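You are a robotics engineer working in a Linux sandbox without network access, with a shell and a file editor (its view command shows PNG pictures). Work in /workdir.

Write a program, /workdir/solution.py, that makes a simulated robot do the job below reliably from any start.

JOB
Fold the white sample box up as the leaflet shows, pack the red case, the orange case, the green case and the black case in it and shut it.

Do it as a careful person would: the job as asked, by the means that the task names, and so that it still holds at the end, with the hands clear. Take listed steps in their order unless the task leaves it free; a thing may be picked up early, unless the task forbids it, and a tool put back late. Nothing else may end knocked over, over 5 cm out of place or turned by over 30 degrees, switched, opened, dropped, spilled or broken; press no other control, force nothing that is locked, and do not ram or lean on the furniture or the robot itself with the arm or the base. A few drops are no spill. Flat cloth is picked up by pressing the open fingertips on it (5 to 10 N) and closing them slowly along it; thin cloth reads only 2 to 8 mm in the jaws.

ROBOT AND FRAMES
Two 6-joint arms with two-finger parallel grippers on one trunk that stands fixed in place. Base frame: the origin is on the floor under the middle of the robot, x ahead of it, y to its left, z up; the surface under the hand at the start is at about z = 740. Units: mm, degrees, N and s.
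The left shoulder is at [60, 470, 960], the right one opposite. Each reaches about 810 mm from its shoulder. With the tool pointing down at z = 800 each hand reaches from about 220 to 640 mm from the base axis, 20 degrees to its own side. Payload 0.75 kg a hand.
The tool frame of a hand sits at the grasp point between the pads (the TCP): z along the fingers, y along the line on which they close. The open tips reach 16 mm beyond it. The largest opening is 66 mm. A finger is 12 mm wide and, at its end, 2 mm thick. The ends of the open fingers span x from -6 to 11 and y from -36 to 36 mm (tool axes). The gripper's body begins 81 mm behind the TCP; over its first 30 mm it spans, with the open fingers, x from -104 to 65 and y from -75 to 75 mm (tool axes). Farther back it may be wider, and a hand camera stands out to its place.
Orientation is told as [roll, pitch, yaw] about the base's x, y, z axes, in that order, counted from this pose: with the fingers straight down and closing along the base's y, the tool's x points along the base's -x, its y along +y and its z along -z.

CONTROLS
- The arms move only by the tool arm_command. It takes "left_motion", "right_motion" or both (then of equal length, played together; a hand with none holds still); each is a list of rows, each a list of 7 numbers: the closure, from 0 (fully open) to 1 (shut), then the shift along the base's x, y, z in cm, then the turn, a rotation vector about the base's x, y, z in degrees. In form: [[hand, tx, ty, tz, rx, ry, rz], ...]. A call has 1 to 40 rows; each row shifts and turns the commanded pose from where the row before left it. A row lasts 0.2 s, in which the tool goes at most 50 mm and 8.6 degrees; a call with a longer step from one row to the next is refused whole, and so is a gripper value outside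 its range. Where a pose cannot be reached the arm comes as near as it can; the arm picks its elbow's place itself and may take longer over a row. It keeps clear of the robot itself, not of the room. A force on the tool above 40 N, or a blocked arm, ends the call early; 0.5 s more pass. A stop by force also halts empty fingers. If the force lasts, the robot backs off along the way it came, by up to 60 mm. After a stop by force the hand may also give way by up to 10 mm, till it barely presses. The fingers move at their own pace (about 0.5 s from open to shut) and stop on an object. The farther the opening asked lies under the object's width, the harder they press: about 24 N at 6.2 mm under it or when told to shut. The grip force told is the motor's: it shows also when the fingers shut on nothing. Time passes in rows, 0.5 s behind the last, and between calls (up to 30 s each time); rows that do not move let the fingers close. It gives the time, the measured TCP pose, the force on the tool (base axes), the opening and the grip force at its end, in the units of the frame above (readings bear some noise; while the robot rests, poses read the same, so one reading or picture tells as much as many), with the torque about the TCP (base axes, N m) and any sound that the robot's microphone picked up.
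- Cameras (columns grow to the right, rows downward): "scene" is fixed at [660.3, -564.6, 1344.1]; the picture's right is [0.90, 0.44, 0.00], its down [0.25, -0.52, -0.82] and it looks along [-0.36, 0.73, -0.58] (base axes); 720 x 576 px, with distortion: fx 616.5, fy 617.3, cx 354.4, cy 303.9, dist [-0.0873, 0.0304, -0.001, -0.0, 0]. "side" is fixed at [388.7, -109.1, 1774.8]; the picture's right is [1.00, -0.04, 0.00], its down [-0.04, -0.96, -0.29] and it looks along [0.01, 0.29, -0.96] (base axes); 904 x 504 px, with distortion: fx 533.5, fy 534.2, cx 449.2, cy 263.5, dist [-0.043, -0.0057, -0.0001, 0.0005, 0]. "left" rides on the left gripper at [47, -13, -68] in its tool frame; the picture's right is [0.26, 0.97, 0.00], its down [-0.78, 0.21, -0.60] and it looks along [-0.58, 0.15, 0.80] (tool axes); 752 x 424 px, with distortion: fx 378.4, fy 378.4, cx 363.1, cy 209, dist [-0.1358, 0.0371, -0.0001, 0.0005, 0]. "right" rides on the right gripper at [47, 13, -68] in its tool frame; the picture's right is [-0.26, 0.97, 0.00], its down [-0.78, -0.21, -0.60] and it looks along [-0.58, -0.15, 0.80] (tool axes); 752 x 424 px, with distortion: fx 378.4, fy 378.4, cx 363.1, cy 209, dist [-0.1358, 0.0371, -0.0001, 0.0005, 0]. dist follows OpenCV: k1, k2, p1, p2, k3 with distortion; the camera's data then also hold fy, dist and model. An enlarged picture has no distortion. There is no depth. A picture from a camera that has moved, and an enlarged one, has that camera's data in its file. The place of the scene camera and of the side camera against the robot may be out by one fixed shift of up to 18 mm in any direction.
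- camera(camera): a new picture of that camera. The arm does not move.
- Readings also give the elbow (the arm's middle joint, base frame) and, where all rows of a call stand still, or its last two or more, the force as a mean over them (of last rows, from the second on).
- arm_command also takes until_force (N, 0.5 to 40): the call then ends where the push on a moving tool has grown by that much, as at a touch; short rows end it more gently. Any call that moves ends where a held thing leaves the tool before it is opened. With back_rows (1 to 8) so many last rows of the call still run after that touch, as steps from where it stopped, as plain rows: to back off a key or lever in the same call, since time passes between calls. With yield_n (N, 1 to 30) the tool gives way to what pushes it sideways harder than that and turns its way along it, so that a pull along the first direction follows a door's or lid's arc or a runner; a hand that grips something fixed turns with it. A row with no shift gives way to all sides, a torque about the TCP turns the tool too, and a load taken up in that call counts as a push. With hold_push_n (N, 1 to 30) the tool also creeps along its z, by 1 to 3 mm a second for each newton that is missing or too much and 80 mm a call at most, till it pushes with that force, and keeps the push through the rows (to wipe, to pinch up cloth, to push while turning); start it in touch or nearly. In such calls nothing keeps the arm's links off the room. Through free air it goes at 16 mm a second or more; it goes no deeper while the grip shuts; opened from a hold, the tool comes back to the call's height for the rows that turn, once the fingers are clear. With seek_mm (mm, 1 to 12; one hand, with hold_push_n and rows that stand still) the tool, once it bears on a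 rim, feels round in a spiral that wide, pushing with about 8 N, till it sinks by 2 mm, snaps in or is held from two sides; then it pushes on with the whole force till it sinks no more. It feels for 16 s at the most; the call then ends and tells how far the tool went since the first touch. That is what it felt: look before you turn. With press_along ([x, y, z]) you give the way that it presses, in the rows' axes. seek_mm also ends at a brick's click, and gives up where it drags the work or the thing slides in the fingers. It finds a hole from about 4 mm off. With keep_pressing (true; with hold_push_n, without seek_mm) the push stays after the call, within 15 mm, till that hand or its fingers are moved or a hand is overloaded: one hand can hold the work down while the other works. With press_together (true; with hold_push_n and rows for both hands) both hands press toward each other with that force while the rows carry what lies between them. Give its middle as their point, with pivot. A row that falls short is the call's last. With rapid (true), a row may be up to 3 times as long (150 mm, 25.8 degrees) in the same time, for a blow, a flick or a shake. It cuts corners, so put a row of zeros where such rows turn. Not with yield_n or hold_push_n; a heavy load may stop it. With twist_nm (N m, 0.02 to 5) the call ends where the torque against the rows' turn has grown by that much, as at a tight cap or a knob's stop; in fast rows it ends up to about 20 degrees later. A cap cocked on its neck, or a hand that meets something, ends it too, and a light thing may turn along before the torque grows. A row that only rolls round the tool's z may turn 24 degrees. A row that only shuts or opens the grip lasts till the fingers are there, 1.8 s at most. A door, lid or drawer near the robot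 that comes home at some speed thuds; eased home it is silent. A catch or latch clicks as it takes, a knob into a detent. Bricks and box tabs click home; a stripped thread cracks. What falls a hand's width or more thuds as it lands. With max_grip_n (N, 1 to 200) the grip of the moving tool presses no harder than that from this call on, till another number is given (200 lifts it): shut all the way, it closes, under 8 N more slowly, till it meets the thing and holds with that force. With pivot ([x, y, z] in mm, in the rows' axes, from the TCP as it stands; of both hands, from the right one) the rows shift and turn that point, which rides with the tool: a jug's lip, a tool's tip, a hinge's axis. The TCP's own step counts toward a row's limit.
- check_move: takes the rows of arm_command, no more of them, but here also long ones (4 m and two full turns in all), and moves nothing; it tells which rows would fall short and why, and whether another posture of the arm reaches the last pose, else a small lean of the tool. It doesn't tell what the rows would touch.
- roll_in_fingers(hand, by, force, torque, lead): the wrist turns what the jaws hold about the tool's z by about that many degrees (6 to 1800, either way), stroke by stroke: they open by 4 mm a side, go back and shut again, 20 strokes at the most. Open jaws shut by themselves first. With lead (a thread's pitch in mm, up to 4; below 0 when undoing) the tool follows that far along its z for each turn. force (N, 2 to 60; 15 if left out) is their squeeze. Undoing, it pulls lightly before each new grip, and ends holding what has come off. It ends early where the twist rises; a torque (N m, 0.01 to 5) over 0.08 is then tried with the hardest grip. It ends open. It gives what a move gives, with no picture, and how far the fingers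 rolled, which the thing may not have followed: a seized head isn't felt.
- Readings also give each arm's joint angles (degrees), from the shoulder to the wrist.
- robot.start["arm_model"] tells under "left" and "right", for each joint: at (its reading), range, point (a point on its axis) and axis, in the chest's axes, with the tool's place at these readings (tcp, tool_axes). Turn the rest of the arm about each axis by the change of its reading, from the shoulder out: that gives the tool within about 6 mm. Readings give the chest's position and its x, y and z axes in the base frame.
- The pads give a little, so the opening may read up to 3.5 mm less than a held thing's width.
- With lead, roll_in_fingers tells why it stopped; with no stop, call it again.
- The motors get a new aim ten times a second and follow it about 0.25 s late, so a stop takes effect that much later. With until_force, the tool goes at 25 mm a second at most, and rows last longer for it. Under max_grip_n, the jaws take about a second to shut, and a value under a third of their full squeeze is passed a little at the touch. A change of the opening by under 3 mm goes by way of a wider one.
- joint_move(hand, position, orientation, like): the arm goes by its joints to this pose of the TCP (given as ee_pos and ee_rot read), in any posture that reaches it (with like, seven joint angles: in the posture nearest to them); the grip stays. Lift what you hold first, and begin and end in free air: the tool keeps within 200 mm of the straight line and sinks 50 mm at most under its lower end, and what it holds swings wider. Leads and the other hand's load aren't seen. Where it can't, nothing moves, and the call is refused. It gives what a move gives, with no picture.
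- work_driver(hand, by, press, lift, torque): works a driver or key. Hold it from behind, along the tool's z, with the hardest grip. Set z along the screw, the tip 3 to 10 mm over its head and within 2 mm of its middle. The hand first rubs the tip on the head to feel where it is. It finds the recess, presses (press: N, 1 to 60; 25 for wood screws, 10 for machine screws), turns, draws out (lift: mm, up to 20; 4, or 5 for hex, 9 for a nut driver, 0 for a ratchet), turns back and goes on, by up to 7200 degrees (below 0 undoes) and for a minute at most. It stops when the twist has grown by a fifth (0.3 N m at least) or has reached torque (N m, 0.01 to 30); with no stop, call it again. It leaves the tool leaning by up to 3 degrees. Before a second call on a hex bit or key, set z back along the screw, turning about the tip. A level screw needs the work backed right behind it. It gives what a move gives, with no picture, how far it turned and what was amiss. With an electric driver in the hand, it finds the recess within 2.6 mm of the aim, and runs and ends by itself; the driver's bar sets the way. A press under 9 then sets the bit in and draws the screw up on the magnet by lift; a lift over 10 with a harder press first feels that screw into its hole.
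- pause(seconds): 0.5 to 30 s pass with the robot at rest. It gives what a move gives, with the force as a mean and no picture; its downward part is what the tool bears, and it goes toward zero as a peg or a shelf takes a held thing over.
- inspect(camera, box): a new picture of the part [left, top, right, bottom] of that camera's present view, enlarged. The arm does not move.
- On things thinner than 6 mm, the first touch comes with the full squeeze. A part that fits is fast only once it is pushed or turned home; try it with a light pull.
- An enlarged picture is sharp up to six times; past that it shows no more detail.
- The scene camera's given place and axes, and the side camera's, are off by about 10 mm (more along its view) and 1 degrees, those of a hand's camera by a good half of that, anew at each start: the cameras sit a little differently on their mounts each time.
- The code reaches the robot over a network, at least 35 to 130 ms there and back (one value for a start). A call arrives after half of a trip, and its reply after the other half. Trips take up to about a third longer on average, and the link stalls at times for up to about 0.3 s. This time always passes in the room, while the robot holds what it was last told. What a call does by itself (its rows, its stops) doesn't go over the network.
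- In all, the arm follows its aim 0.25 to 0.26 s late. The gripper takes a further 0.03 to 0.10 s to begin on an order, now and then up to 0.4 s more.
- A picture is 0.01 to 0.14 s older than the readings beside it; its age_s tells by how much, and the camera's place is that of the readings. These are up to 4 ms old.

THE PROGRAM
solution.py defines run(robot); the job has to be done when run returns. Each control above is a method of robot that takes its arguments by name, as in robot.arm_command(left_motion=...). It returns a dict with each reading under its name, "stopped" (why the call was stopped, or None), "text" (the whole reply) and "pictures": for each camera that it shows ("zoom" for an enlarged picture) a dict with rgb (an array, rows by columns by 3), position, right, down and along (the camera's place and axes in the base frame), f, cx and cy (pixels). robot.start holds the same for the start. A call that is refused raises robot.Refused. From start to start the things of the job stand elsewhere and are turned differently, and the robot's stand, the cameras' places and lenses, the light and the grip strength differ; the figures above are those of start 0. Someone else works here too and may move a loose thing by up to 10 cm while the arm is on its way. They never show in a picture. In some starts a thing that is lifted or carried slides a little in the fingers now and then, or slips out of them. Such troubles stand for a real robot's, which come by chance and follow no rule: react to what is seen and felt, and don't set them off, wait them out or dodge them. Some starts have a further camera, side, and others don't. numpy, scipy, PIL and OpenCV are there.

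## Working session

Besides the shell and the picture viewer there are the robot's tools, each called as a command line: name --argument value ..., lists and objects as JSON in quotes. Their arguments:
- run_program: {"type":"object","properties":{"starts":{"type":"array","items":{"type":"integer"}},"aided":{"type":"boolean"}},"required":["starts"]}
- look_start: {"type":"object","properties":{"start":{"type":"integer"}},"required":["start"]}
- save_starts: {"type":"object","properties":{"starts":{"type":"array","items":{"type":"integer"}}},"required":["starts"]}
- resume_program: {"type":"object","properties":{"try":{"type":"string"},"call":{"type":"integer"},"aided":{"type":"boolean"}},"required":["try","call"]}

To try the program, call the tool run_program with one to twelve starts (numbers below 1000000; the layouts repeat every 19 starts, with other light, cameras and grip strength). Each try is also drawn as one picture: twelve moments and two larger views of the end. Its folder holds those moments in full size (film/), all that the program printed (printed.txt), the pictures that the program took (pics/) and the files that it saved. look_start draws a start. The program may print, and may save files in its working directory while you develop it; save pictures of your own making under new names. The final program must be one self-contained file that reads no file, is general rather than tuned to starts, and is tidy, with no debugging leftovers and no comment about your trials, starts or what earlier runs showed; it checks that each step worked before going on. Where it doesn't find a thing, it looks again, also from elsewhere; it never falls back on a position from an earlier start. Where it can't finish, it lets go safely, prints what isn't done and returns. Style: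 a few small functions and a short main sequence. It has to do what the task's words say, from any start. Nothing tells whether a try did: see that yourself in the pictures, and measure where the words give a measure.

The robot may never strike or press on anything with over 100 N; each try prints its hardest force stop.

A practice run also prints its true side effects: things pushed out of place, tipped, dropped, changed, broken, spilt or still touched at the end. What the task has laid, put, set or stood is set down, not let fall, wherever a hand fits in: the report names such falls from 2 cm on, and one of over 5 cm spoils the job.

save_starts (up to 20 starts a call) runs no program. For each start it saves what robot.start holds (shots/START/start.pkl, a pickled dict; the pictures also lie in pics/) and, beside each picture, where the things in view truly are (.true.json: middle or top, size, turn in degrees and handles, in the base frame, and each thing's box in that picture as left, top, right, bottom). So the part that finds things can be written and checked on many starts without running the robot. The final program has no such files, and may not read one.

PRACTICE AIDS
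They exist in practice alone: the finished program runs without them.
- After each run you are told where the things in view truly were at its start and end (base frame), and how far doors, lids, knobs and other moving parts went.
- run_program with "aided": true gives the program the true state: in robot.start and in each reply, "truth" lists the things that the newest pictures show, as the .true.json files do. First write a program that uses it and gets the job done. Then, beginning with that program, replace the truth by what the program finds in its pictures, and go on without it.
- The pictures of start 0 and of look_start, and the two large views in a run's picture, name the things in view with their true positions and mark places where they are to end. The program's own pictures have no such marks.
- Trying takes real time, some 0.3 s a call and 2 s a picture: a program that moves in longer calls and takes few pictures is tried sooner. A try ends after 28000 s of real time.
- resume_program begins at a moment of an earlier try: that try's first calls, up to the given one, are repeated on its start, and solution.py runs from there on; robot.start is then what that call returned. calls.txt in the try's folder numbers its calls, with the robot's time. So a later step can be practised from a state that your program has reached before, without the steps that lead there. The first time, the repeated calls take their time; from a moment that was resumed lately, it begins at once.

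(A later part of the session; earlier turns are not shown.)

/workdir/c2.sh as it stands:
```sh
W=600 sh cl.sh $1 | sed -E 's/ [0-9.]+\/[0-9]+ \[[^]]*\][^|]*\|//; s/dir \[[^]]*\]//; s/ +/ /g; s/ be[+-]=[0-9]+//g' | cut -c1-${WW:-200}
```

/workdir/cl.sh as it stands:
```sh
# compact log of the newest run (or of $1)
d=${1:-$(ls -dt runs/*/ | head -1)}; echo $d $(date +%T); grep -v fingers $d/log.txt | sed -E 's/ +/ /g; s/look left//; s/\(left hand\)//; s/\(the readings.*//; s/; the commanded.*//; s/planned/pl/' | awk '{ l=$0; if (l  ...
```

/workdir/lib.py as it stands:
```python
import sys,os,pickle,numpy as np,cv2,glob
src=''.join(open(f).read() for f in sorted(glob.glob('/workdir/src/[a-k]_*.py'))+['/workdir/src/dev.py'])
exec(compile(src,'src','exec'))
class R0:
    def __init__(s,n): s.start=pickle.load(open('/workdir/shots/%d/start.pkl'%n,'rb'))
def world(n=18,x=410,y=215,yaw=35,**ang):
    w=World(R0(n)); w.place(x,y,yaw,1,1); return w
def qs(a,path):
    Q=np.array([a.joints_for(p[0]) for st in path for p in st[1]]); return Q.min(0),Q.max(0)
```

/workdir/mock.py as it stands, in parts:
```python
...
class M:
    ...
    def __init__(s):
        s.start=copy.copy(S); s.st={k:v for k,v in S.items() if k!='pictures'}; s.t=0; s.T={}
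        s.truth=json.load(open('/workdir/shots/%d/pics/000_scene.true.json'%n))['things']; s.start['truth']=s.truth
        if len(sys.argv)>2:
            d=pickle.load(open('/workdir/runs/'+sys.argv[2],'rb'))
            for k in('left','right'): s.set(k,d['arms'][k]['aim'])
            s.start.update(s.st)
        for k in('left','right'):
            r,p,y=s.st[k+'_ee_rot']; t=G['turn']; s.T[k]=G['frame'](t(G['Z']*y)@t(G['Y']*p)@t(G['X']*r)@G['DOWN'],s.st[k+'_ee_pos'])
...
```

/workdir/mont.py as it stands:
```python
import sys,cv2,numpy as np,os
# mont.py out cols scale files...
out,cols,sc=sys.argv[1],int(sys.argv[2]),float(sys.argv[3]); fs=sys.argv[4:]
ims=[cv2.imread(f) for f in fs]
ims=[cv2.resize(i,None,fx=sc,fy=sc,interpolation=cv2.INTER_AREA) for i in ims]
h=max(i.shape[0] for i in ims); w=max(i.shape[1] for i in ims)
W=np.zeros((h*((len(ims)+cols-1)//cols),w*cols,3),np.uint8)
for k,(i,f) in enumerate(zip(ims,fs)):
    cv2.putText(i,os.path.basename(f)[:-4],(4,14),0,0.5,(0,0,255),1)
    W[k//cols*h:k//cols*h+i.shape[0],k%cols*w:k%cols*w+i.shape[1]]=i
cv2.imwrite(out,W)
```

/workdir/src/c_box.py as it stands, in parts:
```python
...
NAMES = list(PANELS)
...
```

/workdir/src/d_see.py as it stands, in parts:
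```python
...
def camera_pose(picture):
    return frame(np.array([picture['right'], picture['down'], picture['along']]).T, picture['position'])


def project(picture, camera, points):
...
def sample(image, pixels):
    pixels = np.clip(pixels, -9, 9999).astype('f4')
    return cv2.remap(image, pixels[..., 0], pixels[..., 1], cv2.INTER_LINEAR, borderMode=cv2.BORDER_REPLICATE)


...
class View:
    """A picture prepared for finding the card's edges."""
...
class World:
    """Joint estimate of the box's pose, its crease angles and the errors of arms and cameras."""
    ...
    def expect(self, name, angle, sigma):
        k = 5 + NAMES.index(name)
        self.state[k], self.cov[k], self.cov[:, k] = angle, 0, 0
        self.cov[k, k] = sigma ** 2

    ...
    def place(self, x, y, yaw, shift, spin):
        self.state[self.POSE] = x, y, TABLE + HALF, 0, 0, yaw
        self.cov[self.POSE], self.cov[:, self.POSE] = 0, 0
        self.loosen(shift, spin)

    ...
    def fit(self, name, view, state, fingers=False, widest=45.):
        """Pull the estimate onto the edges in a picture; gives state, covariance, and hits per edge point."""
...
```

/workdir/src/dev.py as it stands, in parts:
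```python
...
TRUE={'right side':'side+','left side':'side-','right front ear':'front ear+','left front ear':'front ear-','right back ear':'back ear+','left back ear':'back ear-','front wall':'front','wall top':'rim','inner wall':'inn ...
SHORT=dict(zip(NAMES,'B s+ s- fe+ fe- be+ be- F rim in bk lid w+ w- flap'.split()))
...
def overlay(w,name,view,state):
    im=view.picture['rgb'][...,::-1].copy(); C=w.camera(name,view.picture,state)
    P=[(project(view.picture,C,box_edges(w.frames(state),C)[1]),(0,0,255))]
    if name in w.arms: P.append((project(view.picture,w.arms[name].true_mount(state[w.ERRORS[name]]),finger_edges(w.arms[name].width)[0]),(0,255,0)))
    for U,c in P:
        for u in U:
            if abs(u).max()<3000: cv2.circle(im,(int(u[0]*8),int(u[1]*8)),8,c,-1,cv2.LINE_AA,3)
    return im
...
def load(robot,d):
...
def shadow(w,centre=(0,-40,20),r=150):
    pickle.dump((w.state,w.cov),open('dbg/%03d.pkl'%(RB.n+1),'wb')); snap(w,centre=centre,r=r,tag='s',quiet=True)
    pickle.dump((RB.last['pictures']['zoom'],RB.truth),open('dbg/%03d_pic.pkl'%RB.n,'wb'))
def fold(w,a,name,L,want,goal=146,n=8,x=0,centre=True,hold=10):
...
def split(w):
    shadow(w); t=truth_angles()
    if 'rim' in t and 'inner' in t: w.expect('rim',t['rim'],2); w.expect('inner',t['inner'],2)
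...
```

```bash
cd /workdir && sed -i "s/^S0=G/G['split']=lambda w:0; S0=G/" mock.py && N=4 python3 mock.py 10 | cut -c1-200
```

```text
[209 437s] p16 left tip [ -1.2 -58.9  -0.5] dir [  -1.1    2.8 -100. ] goalerr [ -1.2   7.  -11.9] f [-0.5  0.4  0.3] w 3.0 10.0
[210 437s] snap p16 T(362 224 741 y41 t0) 
[213 439s] snap r T(362 224 741 y41 t0) 
```

run_program --starts '[10,37]' --aided true

```text
start 10: the program ran to its end; ended at 623 s after 272 calls; force stops 1, the hardest at 40 N; side effects: none; picture: runs/062_start10/film.png
truly, at the start (base frame, mm): white sample box middle [362.0, 224.0, 741.0], turned 41.0 degrees; case middle [480.0, -24.0, 748.0], turned -53.0 degrees; white sample box inside top [361.0, 225.0, 743.0], turned 41.0 degrees; case middle [525.0, -98.0, 748.0], turned -70.0 degrees; case middle [630.0, -169.0, 748.0], turned 17.0 degrees; case middle [606.0, 70.0, 748.0], turned 88.0 degrees; white sample box right side middle [444.0, 295.0, 741.0], turned to 0.0 degrees (shut 90.0, open 0.0); white sample box right front ear middle [505.0, 225.0, 741.0], turned to -0.0 degrees (shut 90.0, open 0.0); white sample box right back ear middle [385.0, 363.0, 741.0], turned to 0.0 degrees (shut 90.0, open 0.0); white sample box front wall middle [422.0, 155.0, 741.0], turned to -0.0 degrees (shut 90.0, open 0.0); white sample box wall top middle [438.0, 137.0, 741.0], turned to -0.0 degrees (shut 90.0, open 0.0); box leaflet middle [622.0, 428.0, 873.0], turned -49.0 degrees; white sample box back wall middle [303.0, 293.0, 741.0], turned to -0.0 degrees (shut 90.0, open 0.0); white sample box inner wall middle [454.0, 118.0, 741.0], turned to 0.0 degrees (shut 90.0, open 0.0); white sample box right lid wing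 middle [319.0, 424.0, 741.0], turned to 0.0 degrees (shut 90.0, open 0.0); white sample box left side middle [281.0, 153.0, 741.0], turned to 0.0 degrees (shut 90.0, open 0.0)
truly, at the end (base frame, mm): white sample box middle [374.0, 244.0, 742.0], turned 17.0 degrees; case middle [480.0, -24.0, 748.0], turned -53.0 degrees; white sample box inside top [374.0, 246.0, 743.0], turned 17.0 degrees; case middle [525.0, -98.0, 748.0], turned -70.0 degrees; case middle [630.0, -169.0, 748.0], turned 17.0 degrees; case middle [606.0, 70.0, 748.0], turned 88.0 degrees; white sample box front wall middle [400.0, 157.0, 742.0], turned to 0.2 degrees (shut 90.0, open 0.0); white sample box inner wall middle [414.0, 112.0, 750.0], turned to 22.3 degrees (shut 90.0, open 0.0); white sample box wall top middle [408.0, 134.0, 742.0], turned to -0.3 degrees (shut 90.0, open 0.0); white sample box right front ear middle [460.0, 191.0, 768.0], turned to 68.7 degrees (shut 90.0, open 0.0); white sample box left front ear middle [332.0, 151.0, 768.0], turned to 66.3 degrees (shut 90.0, open 0.0); white sample box right side middle [461.0, 271.0, 763.0], turned to 77.4 degrees (shut 90.0, open 0.0); white sample box left side middle [286.0, 218.0, 763.0], turned to 76.2 degrees (shut 90.0, open 0.0); white sample box right back ear middle [418.0, 336.0, 767.0], turned to 68.1 degrees (shut 90.0, open 0.0); white sample box left back ear middle [286.0, 295.0, 768.0], turned to 70.3 degrees (shut 90.0, open 0.0); white sample box back wall middle [348.0, 331.0, 742.0], turned to -0.2 degrees (shut 90.0, open 0.0)
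truly, parts that move: white sample box right side turns from 90 (shut) to 0 (open) degrees: 0 at the start, 0 to 136.4 on the way, 77.4 at the end; white sample box right front ear turns from 90 (shut) to 0 (open) degrees: -0 at the start, -4.7 to 133.6 on the way, 68.7 at the end; white sample box right back ear turns from 90 (shut) to 0 (open) degrees: 0 at the start, -4.8 to 135.5 on the way, 68.1 at the end; white sample box front wall turns from 90 (shut) to 0 (open) degrees: -0 at the start, -2.9 to 0.7 on the way, 0.2 at the end; white sample box wall top turns from 90 (shut) to 0 (open) degrees: -0 at the start, -4.6 to 6.9 on the way, -0.3 at the end; white sample box back wall turns from 90 (shut) to 0 (open) degrees: -0 at the start, -0.5 to 0.2 on the way, -0.2 at the end; white sample box inner wall turns from 90 (shut) to 0 (open) degrees: 0 at the start, 0 to 125.8 on the way, 22.3 at the end; white sample box right lid wing turns from 90 (shut) to 0 (open) degrees: 0 at the start, 0 to 0.1 on the way, 0.1 at the end

start 37: the program ran to its end; ended at 367 s after 146 calls; force stops 5, the hardest at 40 N; side effects: sample box is still touched; picture: runs/062_start37/film.png
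truly, at the start (base frame, mm): white sample box middle [404.0, 214.0, 741.0], turned 31.0 degrees; case middle [617.0, 96.0, 748.0], turned -80.0 degrees; white sample box inside top [403.0, 216.0, 743.0], turned 31.0 degrees; case middle [542.0, -77.0, 748.0], turned 33.0 degrees; case middle [657.0, -128.0, 748.0], turned 2.0 degrees; case middle [413.0, -58.0, 748.0], turned -4.0 degrees; white sample box left side middle [311.0, 158.0, 741.0], turned to 0.0 degrees (shut 90.0, open 0.0); white sample box left front ear middle [360.0, 79.0, 741.0], turned to -0.0 degrees (shut 90.0, open 0.0); white sample box left back ear middle [265.0, 235.0, 741.0], turned to 0.0 degrees (shut 90.0, open 0.0); white sample box front wall middle [451.0, 137.0, 741.0], turned to -0.0 degrees (shut 90.0, open 0.0); white sample box back wall middle [356.0, 292.0, 741.0], turned to -0.0 degrees (shut 90.0, open 0.0); white sample box wall top middle [464.0, 116.0, 741.0], turned to -0.0 degrees (shut 90.0, open 0.0); white sample box inner wall middle [477.0, 95.0, 741.0], turned to 0.0 degrees (shut 90.0, open 0.0); white sample box left lid wing middle [227.0, 316.0, 741.0], turned to 0.0 degrees (shut 90.0, open 0.0); white sample box lid middle [312.0, 365.0, 741.0], turned to -0.0 degrees (shut 90.0, open 0.0); white sample box right side middle [496.0, 271.0, 741.0], turned to 0.0 degrees (shut 90.0, open 0.0)
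truly, at the end (base frame, mm): white sample box middle [391.0, 235.0, 741.0], turned 22.0 degrees; case middle [617.0, 96.0, 748.0], turned -80.0 degrees; white sample box inside top [390.0, 237.0, 743.0], turned 22.0 degrees; case middle [542.0, -77.0, 748.0], turned 33.0 degrees; case middle [657.0, -128.0, 748.0], turned 2.0 degrees; case middle [413.0, -58.0, 748.0], turned -4.0 degrees; white sample box front wall middle [425.0, 151.0, 742.0], turned to 0.1 degrees (shut 90.0, open 0.0); white sample box right side middle [475.0, 270.0, 763.0], turned to 77.2 degrees (shut 90.0, open 0.0); white sample box left side middle [306.0, 201.0, 763.0], turned to 77.3 degrees (shut 90.0, open 0.0); white sample box back wall middle [357.0, 319.0, 742.0], turned to 0.1 degrees (shut 90.0, open 0.0); white sample box right front ear middle [482.0, 190.0, 768.0], turned to 65.5 degrees (shut 90.0, open 0.0); white sample box left front ear middle [358.0, 139.0, 768.0], turned to 65.1 degrees (shut 90.0, open 0.0); white sample box right back ear middle [427.0, 331.0, 767.0], turned to 68.8 degrees (shut 90.0, open 0.0); white sample box left back ear middle [298.0, 279.0, 767.0], turned to 65.5 degrees (shut 90.0, open 0.0); white sample box wall top middle [434.0, 128.0, 742.0], turned to -0.3 degrees (shut 90.0, open 0.0); white sample box inner wall middle [444.0, 106.0, 742.0], turned to 0.6 degrees (shut 90.0, open 0.0)
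truly, parts that move: white sample box left side turns from 90 (shut) to 0 (open) degrees: 0 at the start, 0 to 136.2 on the way, 77.3 at the end; white sample box left front ear turns from 90 (shut) to 0 (open) degrees: -0 at the start, -4.5 to 127.8 on the way, 65.1 at the end; white sample box left back ear turns from 90 (shut) to 0 (open) degrees: 0 at the start, -4.6 to 126.5 on the way, 65.5 at the end; white sample box front wall turns from 90 (shut) to 0 (open) degrees: -0 at the start, -1.6 to 0.8 on the way, 0.1 at the end; white sample box back wall turns from 90 (shut) to 0 (open) degrees: -0 at the start, -0 to 0.2 on the way, 0.1 at the end; white sample box wall top turns from 90 (shut) to 0 (open) degrees: -0 at the start, -0.5 to 0.4 on the way, -0.3 at the end; white sample box inner wall turns from 90 (shut) to 0 (open) degrees: 0 at the start, 0 to 1.8 on the way, 0.6 at the end; white sample box left lid wing turns from 90 (shut) to 0 (open) degrees: 0 at the start, 0 to 0.1 on the way, 0.1 at the end
```

```bash
cd /workdir; WW=330 sh c2.sh runs/062_start10 | tail -n +7 | sed 's/ fe[+-]=[67][0-9]//g; s/ y[0-9]* t0//'; WW=400 sh c2.sh runs/062_start37 | tail -n +7| sed 's/ fe[+-]=[67][0-9]//g; s/ t0//'
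```

```text
[25 43s] T(386 232 741) s+=25
[34 60s] T(371 219 741) s+=37
[41 90s] T(366 218 741) s+=80 fe+=-1 be+=-1
 drag [25.1 7.1];[48 104s] T(387 230 741) s+=80 fe+=-1 be+=-1
[57 122s] T(386 232 741) s+=79 s-=26
[66 141s] T(398 246 741) s+=79 s-=34
 !! stopped in row 27 : the force on the tool passed its limit at 40 N ; FAIL the left arm was stopped in row 27 : the force on the tool passed its limit at 40 N ;[72 155s] T(418 267 741) s+=79 s-=39
[74 161s] T(418 267 741) s+=79 s-=39
 drag [-24.6 -41.2];[81 182s] T(394 233 742) s+=79 s-=39
[88 208s] T(395 234 741) s+=79 s-=85 fe-=-6 be-=-6
[96 235s] T(384 257 742) s+=77 s-=84 fe-=-6 be-=-6
 drag [ 7.9 -30. ];[103 249s] T(389 232 741) s+=77 s-=84 fe-=-6 be-=-6
[111 268s] T(390 234 741) s+=78 s-=84 be-=-6
[119 296s] T(390 228 741) s+=78 s-=76 fe-=-6
[121 304s] T(390 228 741) s+=78 s-=76 fe-=-6
 LOST;[123 304s] T(390 228 741) s+=78 s-=76 fe-=-6
[132 340s] T(389 228 741) s+=78 s-=76
[134 347s] T(389 228 741) s+=78 s-=76
 strip held 0.4 inside 1.8 w 42.7 sq 14;[145 373s] T(386 225 742) s+=78 s-=76 in=12
 strip held 1.2 inside 0.3 w 40.5 sq 8; strip held 1.9 inside -1.8 w 38.4 sq 14; strip held -0.6 inside -0.7 w 39.5 sq 6; strip held 0.3 inside -0.9 w 39.3 sq 12;[165 398s] T(385 228 742) s+=78 s-=76 rim=-1 in=11
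 strip held 1.4 inside 0.7 w 41.0 sq 9;[177 420s] T(385 224 742) s+=77 s-=76 in=27
[187 438s] T(376 240 742) s+=77 s-=76 in=34
[189 443s] T(376 240 742) s+=77 s-=76 in=34
[197 466s] T(373 244 742) s+=77 s-=76 rim=1 in=67
[209 491s] T(359 275 742) s+=77 s-=76 rim=1 in=24
[211 497s] T(359 275 742) s+=77 s-=76 rim=1 in=24
[213 505s] T(359 275 742) s+=77 s-=76 rim=1 in=24
 LOST;[215 505s] T(359 275 742) s+=77 s-=76 rim=1 in=24
 drag [ 34.1 -48.7];[223 524s] T(391 228 742) s+=77 s-=76 rim=1
[234 546s] T(387 234 742) s+=77 s-=76 in=23
[246 571s] T(381 239 742) s+=77 s-=76 in=22
[258 595s] T(377 243 742) s+=77 s-=76 in=22
[271 620s] T(374 244 742) s+=77 s-=76 in=22
 ERR File "solution.py", line 972, in raise_front if k==5: raise Failed('front') ^^^^^^^^^^^^^^^^^^^^^ <run_path>.Failed: front ;
 [-0.8 0. -0.4 3.4 0.9 -4.3 0. 0. -0.2 -1.1 -1.7 -3.2 -0.5 4.5 0.3 -0.4 0.3];[20 45s] T(404 214 742 y33) s+=21
[30 64s] T(395 209 741 y33) s+=31
[36 80s] T(391 207 741 y33) s+=52
 !! stopped in row 28 : the held thing left the tool;[44 111s] T(390 205 741 y33) s+=85 fe+=-10 be+=-11
[55 137s] T(389 206 741 y32) s+=85 s-=24 fe+=-10
 !! stopped in row 8 : the force on the tool passed its limit at 40 N ; FAIL the left arm was stopped in row 8 : the force on the tool passed its limit at 40 N ;[63 151s] T(405 216 741 y33) s+=84 s-=34
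[71 184s] T(411 219 741 y32) s+=84 s-=80 fe-=-1 be+=-10 be-=-1
[79 211s] T(404 234 741 y24) s+=77 s-=79 be+=-10 be-=-1
[87 233s] T(406 235 741 y24) s+=77 s-=79 be-=-1
[95 261s] T(407 231 741 y23) s+=77 s-=77 F=1
[97 268s] T(407 231 741 y23) s+=77 s-=77 F=1
 LOST;[99 268s] T(407 231 741 y23) s+=77 s-=77 F=1
[107 298s] T(401 234 741 y23) s+=77 s-=77
[109 305s] T(401 234 741 y23) s+=77 s-=77
 strip held 0.6 inside -3.5 w 33.0 sq 16; !! stopped in row 3 : the force on the tool passed its limit at 40 N ; FAIL the left arm was stopped in row 3 : the force on the tool passed its limit at 40 N ;[120 323s] T(393 249 742 y23) s+=77 s-=77
 strip held 1.4 inside -3.5 w 36.5 sq 16; !! stopped in row 4 : the force on the tool passed its limit at 40 N ; FAIL the left arm was stopped in row 4 : the force on the tool passed its limit at 40 N ;[130 339s] T(390 255 742 y23) s+=77 s-=77
 strip held 2.9 inside -3.5 w 37.0 sq 16; !! stopped in row 2 : the force on the tool passed its limit at 40 N ; FAIL the left arm was stopped in row 2 : the force on the tool passed its limit at 40 N ;[141 356s] T(386 261 742 y23) s+=77 s-=77
 drag [ 8.9 -36.3]; !! stopped in row 5 : the force on the tool passed its limit at 40 N ; ERR row = self.send(rows, **options) File "solution.py", line 233, in send raise Failed(f'the {self.side} arm was {stop}') <run_path>.Failed: the left arm was stopped in row 5 : the force on the tool passed its limit at 40 N ;
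```

```bash
cd /workdir && ls runs/062_start10; grep -l "max_grip_n" runs/*/calls.txt | tr '\n' ' '; echo; grep -l "hold_push_n" runs/*/calls.txt | tr '\n' ' '; echo; sed -n 20,40p runs/062_start10/calls.txt | cut -c1-200; ls *.py *.md 2>/dev/null | tr '\n' ' '; grep -n "look" runs/062_start10/log.txt | sed -n 22,30p | cut -c1-140; uptime
```

```text
calls.txt
dbg
film
film.png
log.txt
pics
printed.txt
solution.py


20 31.4 s arm_command
21 34.9 s arm_command
22 37.3 s arm_command
23 40.2 s arm_command
24 42.9 s arm_command
25 43.1 s camera
26 46.8 s arm_command
27 48.1 s arm_command
28 49.0 s arm_command
29 50.2 s arm_command
30 52.5 s arm_command
31 54.3 s arm_command
32 57.0 s arm_command
33 60.5 s arm_command
34 60.5 s camera
35 65.2 s arm_command
36 66.5 s arm_command
37 67.7 s arm_command
38 74.5 s arm_command
39 85.1 s pause
40 90.1 s arm_command
an.py exp.py geo.py lib.py mock.py mont.py rect.py solution.py t1.py top.py 31:[132 340s] look left 0.53/269 [389.6 226.6  21.4] s+=77 s-=76 fe+=69 fe-=66 be+=68 be-=71 | T(389 228 741 y21 t0) s+=78 s-=76 fe+=69 fe-=
32:[134 347s] look left 0.60/429 [389.8 226.4  21.4] s+=77 s-=78 fe+=69 fe-=66 be+=69 be-=69 | T(389 228 741 y21 t0) s+=78 s-=76 fe+=69 fe-=
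34:[145 373s] look left 0.88/92 [388.8 222.6  20.4] s+=77 s-=78 fe+=69 fe-=68 be+=69 be-=69 rim=5 in=5 | T(386 225 742 y20 t0) s+=78 s-=76 f
39:[165 398s] look left 0.91/67 [386.8 226.4  20.6] s+=77 s-=77 fe+=69 fe-=69 be+=69 be-=69 rim=-3 in=13 | T(385 228 742 y21 t0) s+=78 s-=76
41:[177 420s] look left 0.83/104 [387.5 222.3  20.2] s+=76 s-=77 fe+=69 fe-=68 be+=69 be-=69 in=24 | T(385 224 742 y20 t0) s+=77 s-=76 fe+=6
42:[187 438s] look left 0.44/113 [381.8 231.7  19.1] s+=76 s-=77 fe+=69 fe-=70 be+=69 be-=69 rim=7 in=44 | T(376 240 742 y19 t0) s+=77 s-=76
43:[189 443s] look left 0.85/218 [377.9 238.   19.2] s+=77 s-=76 fe+=68 fe-=66 be+=68 be-=69 rim=3 in=31 | T(376 240 742 y19 t0) s+=77 s-=76
44:[197 466s] look left 0.94/121 [375.8 242.   18.8] s+=77 s-=76 fe+=69 fe-=68 be+=68 be-=69 rim=1 in=66 | T(373 244 742 y19 t0) s+=77 s-=76
45:[209 491s] look left 0.25/146 [369.1 254.3  17.9] s+=77 s-=76 fe+=69 fe-=68 be+=68 be-=69 F=2 rim=3 in=69 | T(359 275 742 y19 t0) s+=77 s
 00:07:17 up  7:40,  0 users,  load average: 0.04, 0.11, 0.13
```

```bash
cd /workdir && for d in runs/05[0-9]* runs/06*; do s=$(stat -c %Y $d/pics/$(ls $d/pics | head -1)); e=$(stat -c %Y $d/log.txt); b=$(stat -c %W $d); echo $d real $((e-b)) sim $(tail -1 $d/log.txt | grep -o '^\[[0-9]* [0-9]*s' ) pics $(ls $d/pics/*.png | wc -l); done
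```

```text
runs/050_start10 real 1091 sim [448 898s pics 65
runs/050_start18 real 1077 sim [443 838s pics 68
runs/050_start37 real 1239 sim pics 58
runs/050_start9 real 1182 sim [446 936s pics 70
runs/051_start18 real 183 sim [97 114s pics 26
runs/052_start18 real 210 sim [87 142s pics 10
runs/053_start18 real 282 sim [76 197s pics 12
runs/054_start18 real 438 sim pics 13
runs/055_start18 real 309 sim [135 334s pics 10
runs/056_start18 real 454 sim [132 317s pics 19
runs/057_start18 real 454 sim [131 233s pics 27
runs/058_start18 real 491 sim [162 322s pics 6
runs/059_start10 real 570 sim [132 323s pics 24
runs/059_start18 real 1128 sim [272 601s pics 46
runs/060_start10 real 509 sim [121 390s pics 7
runs/061_start10 real 1776 sim [477 960s pics 95
runs/061_start18 real 1676 sim [417 904s pics 78
runs/062_start10 real 1220 sim [272 620s pics 58
runs/062_start37 real 732 sim [146 367s pics 34
```

```bash
cd /workdir && grep -l "max_grip_n" runs/*/solution.py | tr '\n' ' '; echo; grep -l "hold_push_n" runs/*/solution.py | tr '\n' ' '; echo; f=$(grep -l "max_grip_n" runs/*/solution.py | tail -1); grep -n "max_grip_n" $f | cut -c1-260; d=$(dirname $f); head -c 2500 $d/log.txt | tail -c 1800
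```

```text
runs/014_start10/solution.py runs/015_start10/solution.py runs/016_start10/solution.py runs/018_start10/solution.py runs/019_start10/solution.py runs/020_start10/solution.py runs/021_start10/solution.py runs/022_start10/solution.py runs/038_start18/solution.py runs/039_start18/solution.py runs/040_start18/solution.py 

789:    go(40,[at(first,L+d+2,order,push=20)],max_grip_n=force or 200); rel(w,a,H,name,L,'shut')
794:    go(50,[at(r,OPEN,OPEN,4,0)],max_grip_n=200); perform(a,[(100,[at(0,OPEN,OPEN,60,0)])])
.9 0.1 f [-8.7 -0.4 21.8]
[29 33s] shut th 1.0 roll -2.3 A [-11.2   0.6] B [41.8 -1.5] B over corner -0.8 w 53.1 15.2 f [-12.7   1.8  19.2]
[31 34s] r0.0 th 3.6 roll -0.3 A [-11.    0.8] B [41.6  0.5] B over corner -0.6 w 52.6 14.9 f [-0.1  1.4 17.4]
[33 36s] r6.0 th 10.7 roll 5.6 A [-10.3   0.7] B [40.9  5.8] B over corner -0.7 w 51.4 9.9 f [ 1.9  2.5 20.4]
[35 37s] r12.0 th 17.9 roll 11.5 A [-10.   1.] B [39.9 11.2] B over corner -0.5 w 51.0 8.5 f [ 6.   5.8 18.6]
[37 38s] r18.0 th 24.7 roll 17.2 A [-10.    0.9] B [37.8 15.7] B over corner -0.8 w 50.1 7.0 f [ 6.5  7.2 18.6]
[39 40s] r24.0 th 6.1 roll 23.3 A [-9.7  1.4] B [33.1 19.9] B over corner 16.8 w 46.7 0.0 f [ 5.8  7.7 17.1]
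[41 41s] r30.0 th 6.1 roll 29.1 A [-9.9  1.3] B [30.3 23.6] B over corner 20.6 w 46.0 0.1 f [ 6.   7.1 18.9]
[43 43s] r37.0 th 6.1 roll 35.9 A [-9.9  1.6] B [27.2 28.4] B over corner 25.3 w 45.8 0.1 f [ 6.8  7.9 20.6]
[45 45s] r45.0 th 6.1 roll 44.1 A [-10.2   1.5] B [22.2 32.9] B over corner 29.9 w 45.1 0.1 f [10.1 11.  23.7]
[46 46s]    !! stopped in row 2 (left hand): the force on the tool passed its limit at 44 N (the readings are from after the stop); the commanded pose is now the measured one
[46 46s] ine 739, in run
    try: main(robot)
         ~~~~^^^^^^^
  File "solution.py", line 799, in main
    scoop(w,a,'side-',42.8,0,-2.3,rolls=(0,6,12,18,24,30,37,45))
    ~~~~~^^^^^^^^^^^^^^^^^^^^^^^^^^^^^^^^^^^^^^^^^^^^^^^^^^^^^^^
  File "solution.py", line 794, in scoop
    go(50,[at(r,OPEN,OPEN,4,0)],max_grip_n=200); perform(a,[(100,[at(0,OPEN,OPEN,60,0)])])
    ~~^^^^^^^^^^^^^^^^^^^^^^^^^^^^^^^^^^^^^^^^^
  File "solution.py", line 785, in go
    poses,widths,pushes=zip(*pts); a.follow(poses,widths[-1],sp,-np.outer(pushes,Z),free=False,**o)
                                   ~~~~~~~~^^^^^^
```

```bash
cd /workdir && cat > t2.py <<'E'
from lib import *
import time,json
def load_pic(f):
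    d=json.load(open(f[:-4]+'.json')); d['rgb']=cv2.imread(f)[...,::-1].copy(); return d
run=sys.argv[1]; n=int(run.split('start')[1]); out=[]
for f in sorted(glob.glob('runs/%s/dbg/[0-9][0-9][0-9].pkl'%run)):
    st,cov=pickle.load(open(f,'rb')); pic,tr=pickle.load(open(f[:-4]+'_pic.pkl','rb'))
    w=World(R0(n%19)); w.state[:]=st; w.cov=cov
    T={TRUE[t['name'][17:]]:t['now'] for t in tr if t['name'][17:] in TRUE}; b=[t for t in tr if t['name']=='white sample box'][0]
    for k,v in T.items(): w.expect(k,v+3,4)
    w.place(b['centre'][0]+3,b['centre'][1]-3,b['yaw']+1,3,1.5)
    view=View(pic); t=time.time(); s,c,h,o=w.fit('scene',view,w.state.copy()); t=time.time()-t
    print(f[-7:-4],'%.2f/%d %.2fs'%(h.mean(),len(h),t),' '.join('%s=%.0f/%.0f'%(SHORT[k],s[5+NAMES.index(k)],v) for k,v in T.items() if abs(v)>3),'cam',s[54:60])
    im=overlay(w,'scene',view,s); g='/tmp/o_%s.jpg'%f[-7:-4]; cv2.imwrite(g,im); out.append(g)
os.system('python3 mont.py v/m.png 2 0.9 '+' '.join(out[2:9:2]))
E
python3 t2.py 062_start10
```

```text
094 0.82/494 0.55s fe+=71/69 s+=77/77 fe-=-6/-6 s-=85/84 cam [-3.3  6.   4.4 -0.2 -1.   0.1]
109 0.84/538 0.48s be+=69/69 s+=78/78 fe+=71/69 be-=-5/-6 s-=85/84 cam [-4.7  1.1  4.3 -0.4 -0.9  0.1]
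117 0.84/522 0.47s be-=72/71 s-=76/76 be+=70/69 fe-=-6/-6 s+=78/78 fe+=70/69 cam [-3.8  1.2  6.  -0.4 -1.   0. ]
130 0.89/444 0.43s fe-=68/67 s-=76/76 be-=74/71 fe+=70/69 s+=78/78 be+=69/69 cam [-4.2  5.2  6.3 -0.2 -0.9  0. ]
146 0.79/301 0.49s in=13/12 fe+=70/69 fe-=69/67 s+=78/78 s-=76/76 be+=72/69 be-=72/71 cam [-4.2  2.5  6.1 -0.3 -0.9  0.1]
166 0.80/251 0.40s in=12/11 fe+=71/68 fe-=68/66 s+=78/78 s-=76/76 be+=72/69 be-=72/71 cam [-2.7  5.1  6.7 -0.2 -1.  -0. ]
178 0.80/326 0.46s in=27/27 fe+=70/68 fe-=68/66 s+=78/77 s-=76/76 be+=72/69 be-=71/71 cam [-3.6  5.   6.2 -0.2 -0.9  0.1]
190 0.69/439 0.53s fe-=68/66 in=40/34 fe+=70/68 s-=76/76 s+=78/77 be-=72/70 be+=69/68 cam [-4.4  4.6  6.5 -0.2 -0.9 -0.1]
198 0.77/381 0.44s in=68/67 fe+=71/69 fe-=69/67 s+=78/77 s-=76/76 be+=69/68 be-=72/70 cam [-2.9  2.   7.  -0.3 -1.  -0. ]
216 0.78/393 0.43s fe-=68/67 in=25/24 fe+=71/69 s-=76/76 s+=78/77 be-=71/70 be+=69/68 cam [-2.9  2.9  7.3 -0.3 -1.  -0. ]
235 0.80/354 0.42s in=24/23 fe+=70/69 fe-=68/66 s+=78/77 s-=76/76 be+=69/68 be-=71/70 cam [-2.5  1.3  6.6 -0.4 -1.   0. ]
247 0.79/358 0.48s in=24/22 fe+=70/69 fe-=68/66 s+=78/77 s-=76/76 be+=69/68 be-=71/70 cam [-3.8  1.3  6.5 -0.4 -1.   0. ]
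259 0.80/359 0.48s in=24/22 fe+=70/69 fe-=68/66 s+=78/77 s-=76/76 be+=69/68 be-=71/70 cam [-3.7  1.   6.8 -0.4 -0.9  0.1]
272 0.81/359 0.46s in=23/22 fe+=70/69 fe-=68/66 s+=78/77 s-=76/76 be+=69/68 be-=71/70 cam [-3.3  0.4  6.5 -0.4 -1.   0. ]
```

View /workdir/v/m.png

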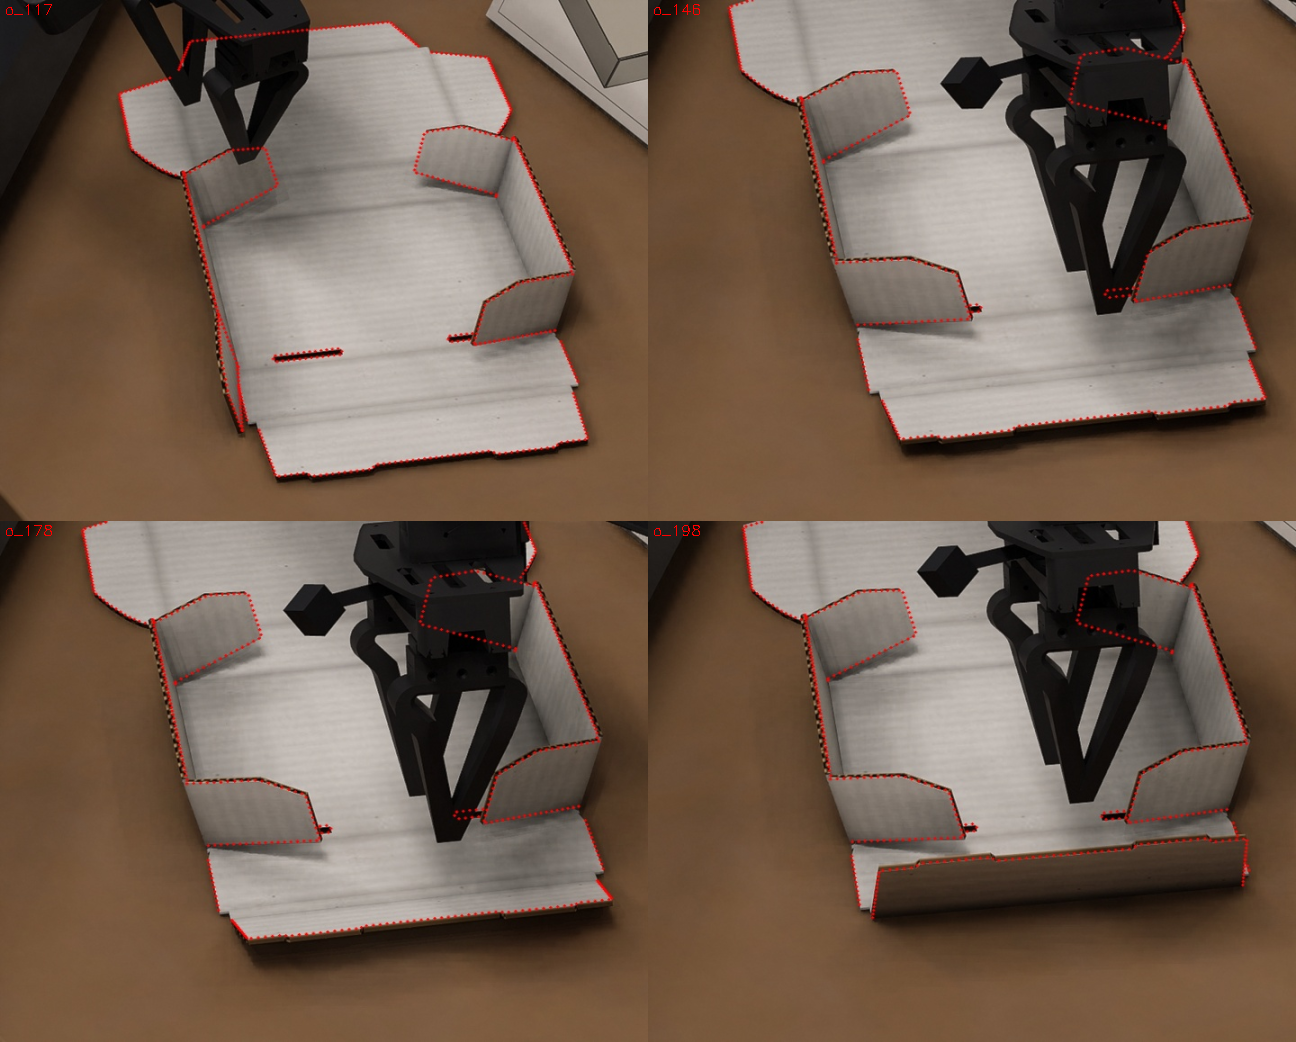

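```bash
cd /workdir && python3 - <<'E'
from lib import *
import json
T=[]
for n in range(19):
    S=R0(n).start; p=S['pictures']['scene']; C=camera_pose(p)
    xs,ys=np.meshgrid(np.arange(800,100,-3.),np.arange(650,-550,-3.),indexing='ij')
    U=project(p,C,np.stack([xs,ys,xs*0+742],-1)); im=sample(p['rgb'],U)[...,::-1].copy()
    H,W=p['rgb'].shape[:2]; im[(U[...,0]<0)|(U[...,1]<0)|(U[...,0]>W)|(U[...,1]>H)]=0
    def px(x,y): return int((650-y)/3),int((800-x)/3)
    cv2.circle(im,px(395,225),3,(0,0,255),-1); cv2.circle(im,px(490,40),3,(255,0,0),-1); cv2.circle(im,px(440,15),3,(0,255,0),-1)
    cv2.putText(im,'%d %s %s'%(n,np.round(p['position']).astype(int).tolist(),'side' in S['pictures']),(3,228),0,.45,(0,255,255),1); T.append(im)
T.append(T[0]*0); cv2.imwrite('v/m.png',np.vstack([np.hstack(T[i:i+4]) for i in range(0,20,4)]))
E
```

```text
(no output)
```

View /workdir/v/m.png

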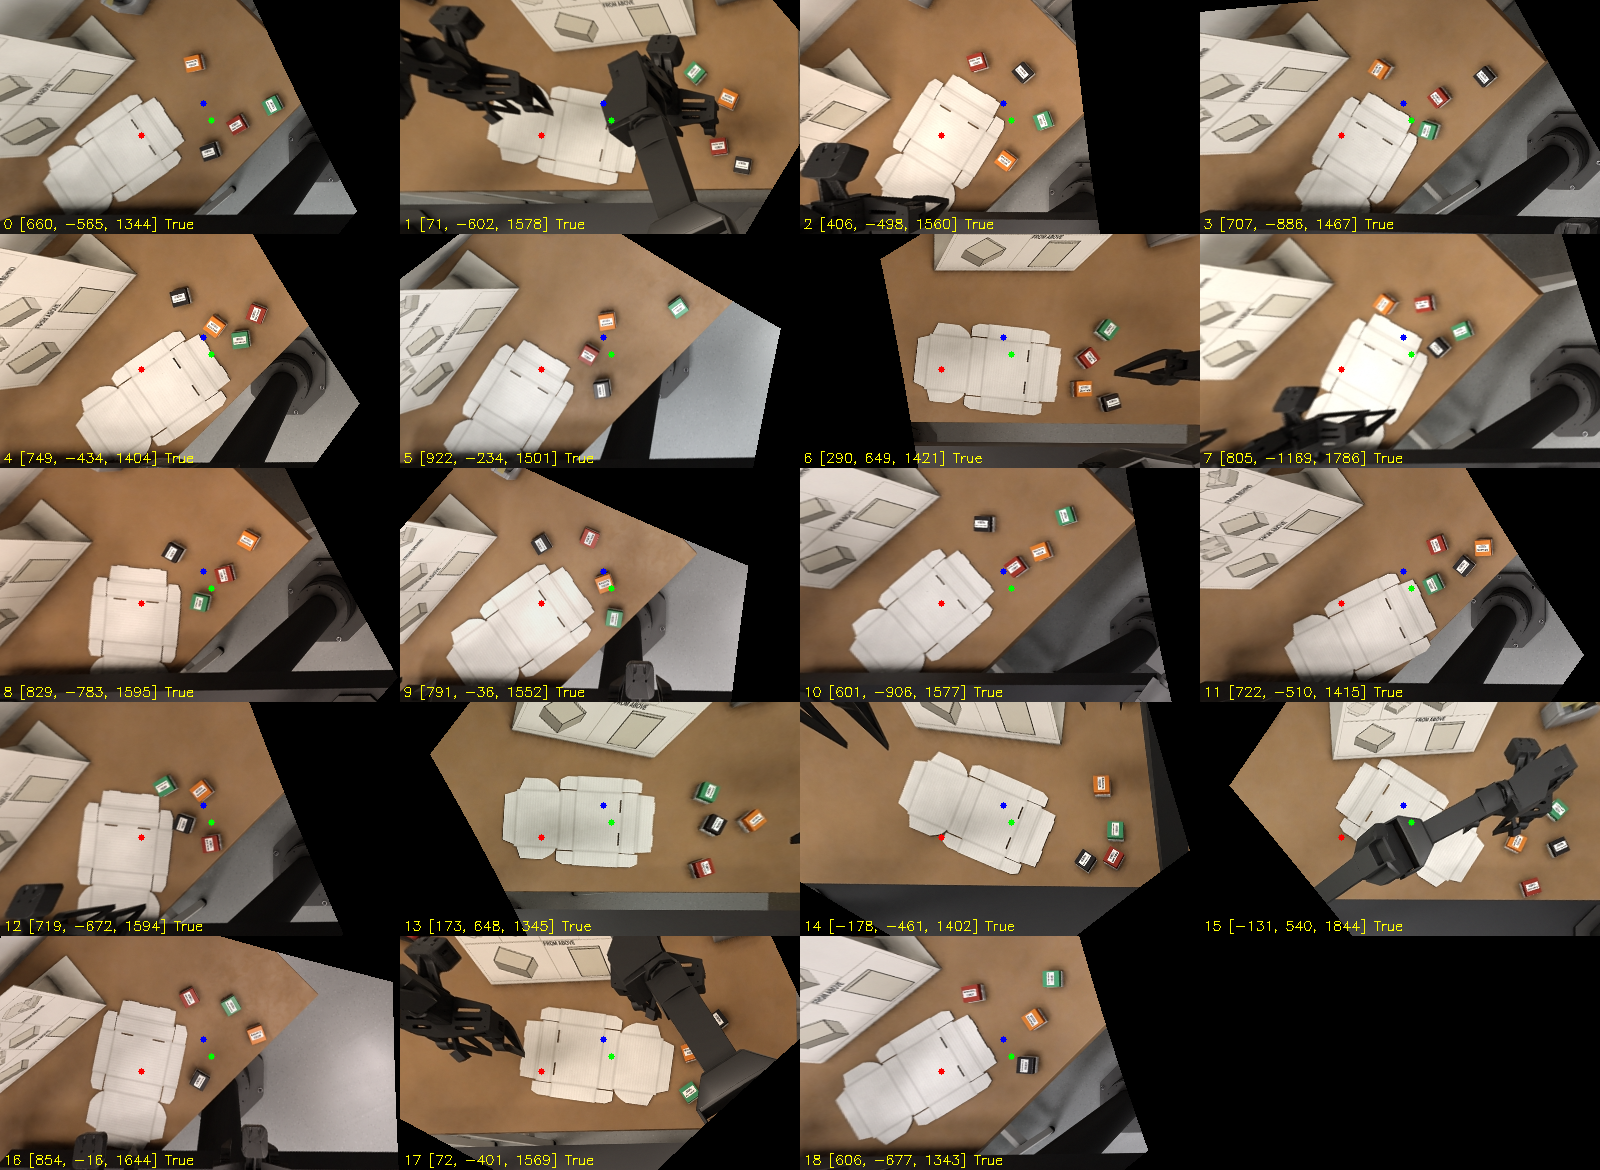

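```bash
cd /workdir && python3 - <<'E'
from lib import *
import json
T=[]
for n in (0,1,4,7,13,15,16,17):
  S=R0(n).start; row=[]
  for cam in ('scene','side','right'):
    p=S['pictures'][cam]; C=camera_pose(p); tr=[t for t in json.load(open('shots/%d/pics/000_scene.true.json'%n))['things'] if t['name']=='case']
    for k in range(4):
        im=np.zeros((110,110,3),'u1')
        if k<len(tr):
            c=tr[k]['centre']; xs,ys=np.meshgrid(c[0]+np.arange(55,-55,-1.),c[1]+np.arange(55,-55,-1.),indexing='ij')
            im=sample(p['rgb'],project(p,C,np.stack([xs,ys,xs*0+756.5],-1)))[...,::-1]
        row.append(im)
  T.append(np.hstack(row))
cv2.imwrite('v/m.png',np.vstack(T)); print(tr[0])
E
ls runs/061_start18/dbg/*right*
```

```text
{'name': 'case', 'centre': [587.0, -205.0, 748.0], 'size': [46.0, 46.0, 17.0], 'yaw': 12.0, 'tilt': 0, 'foot_top_z': [740.0, 757.0]}
runs/061_start18/dbg/234_right.jpg
runs/061_start18/dbg/236_right.jpg
runs/061_start18/dbg/238_right.jpg
runs/061_start18/dbg/413_right.jpg
runs/061_start18/dbg/415_right.jpg
runs/061_start18/dbg/417_right.jpg
```

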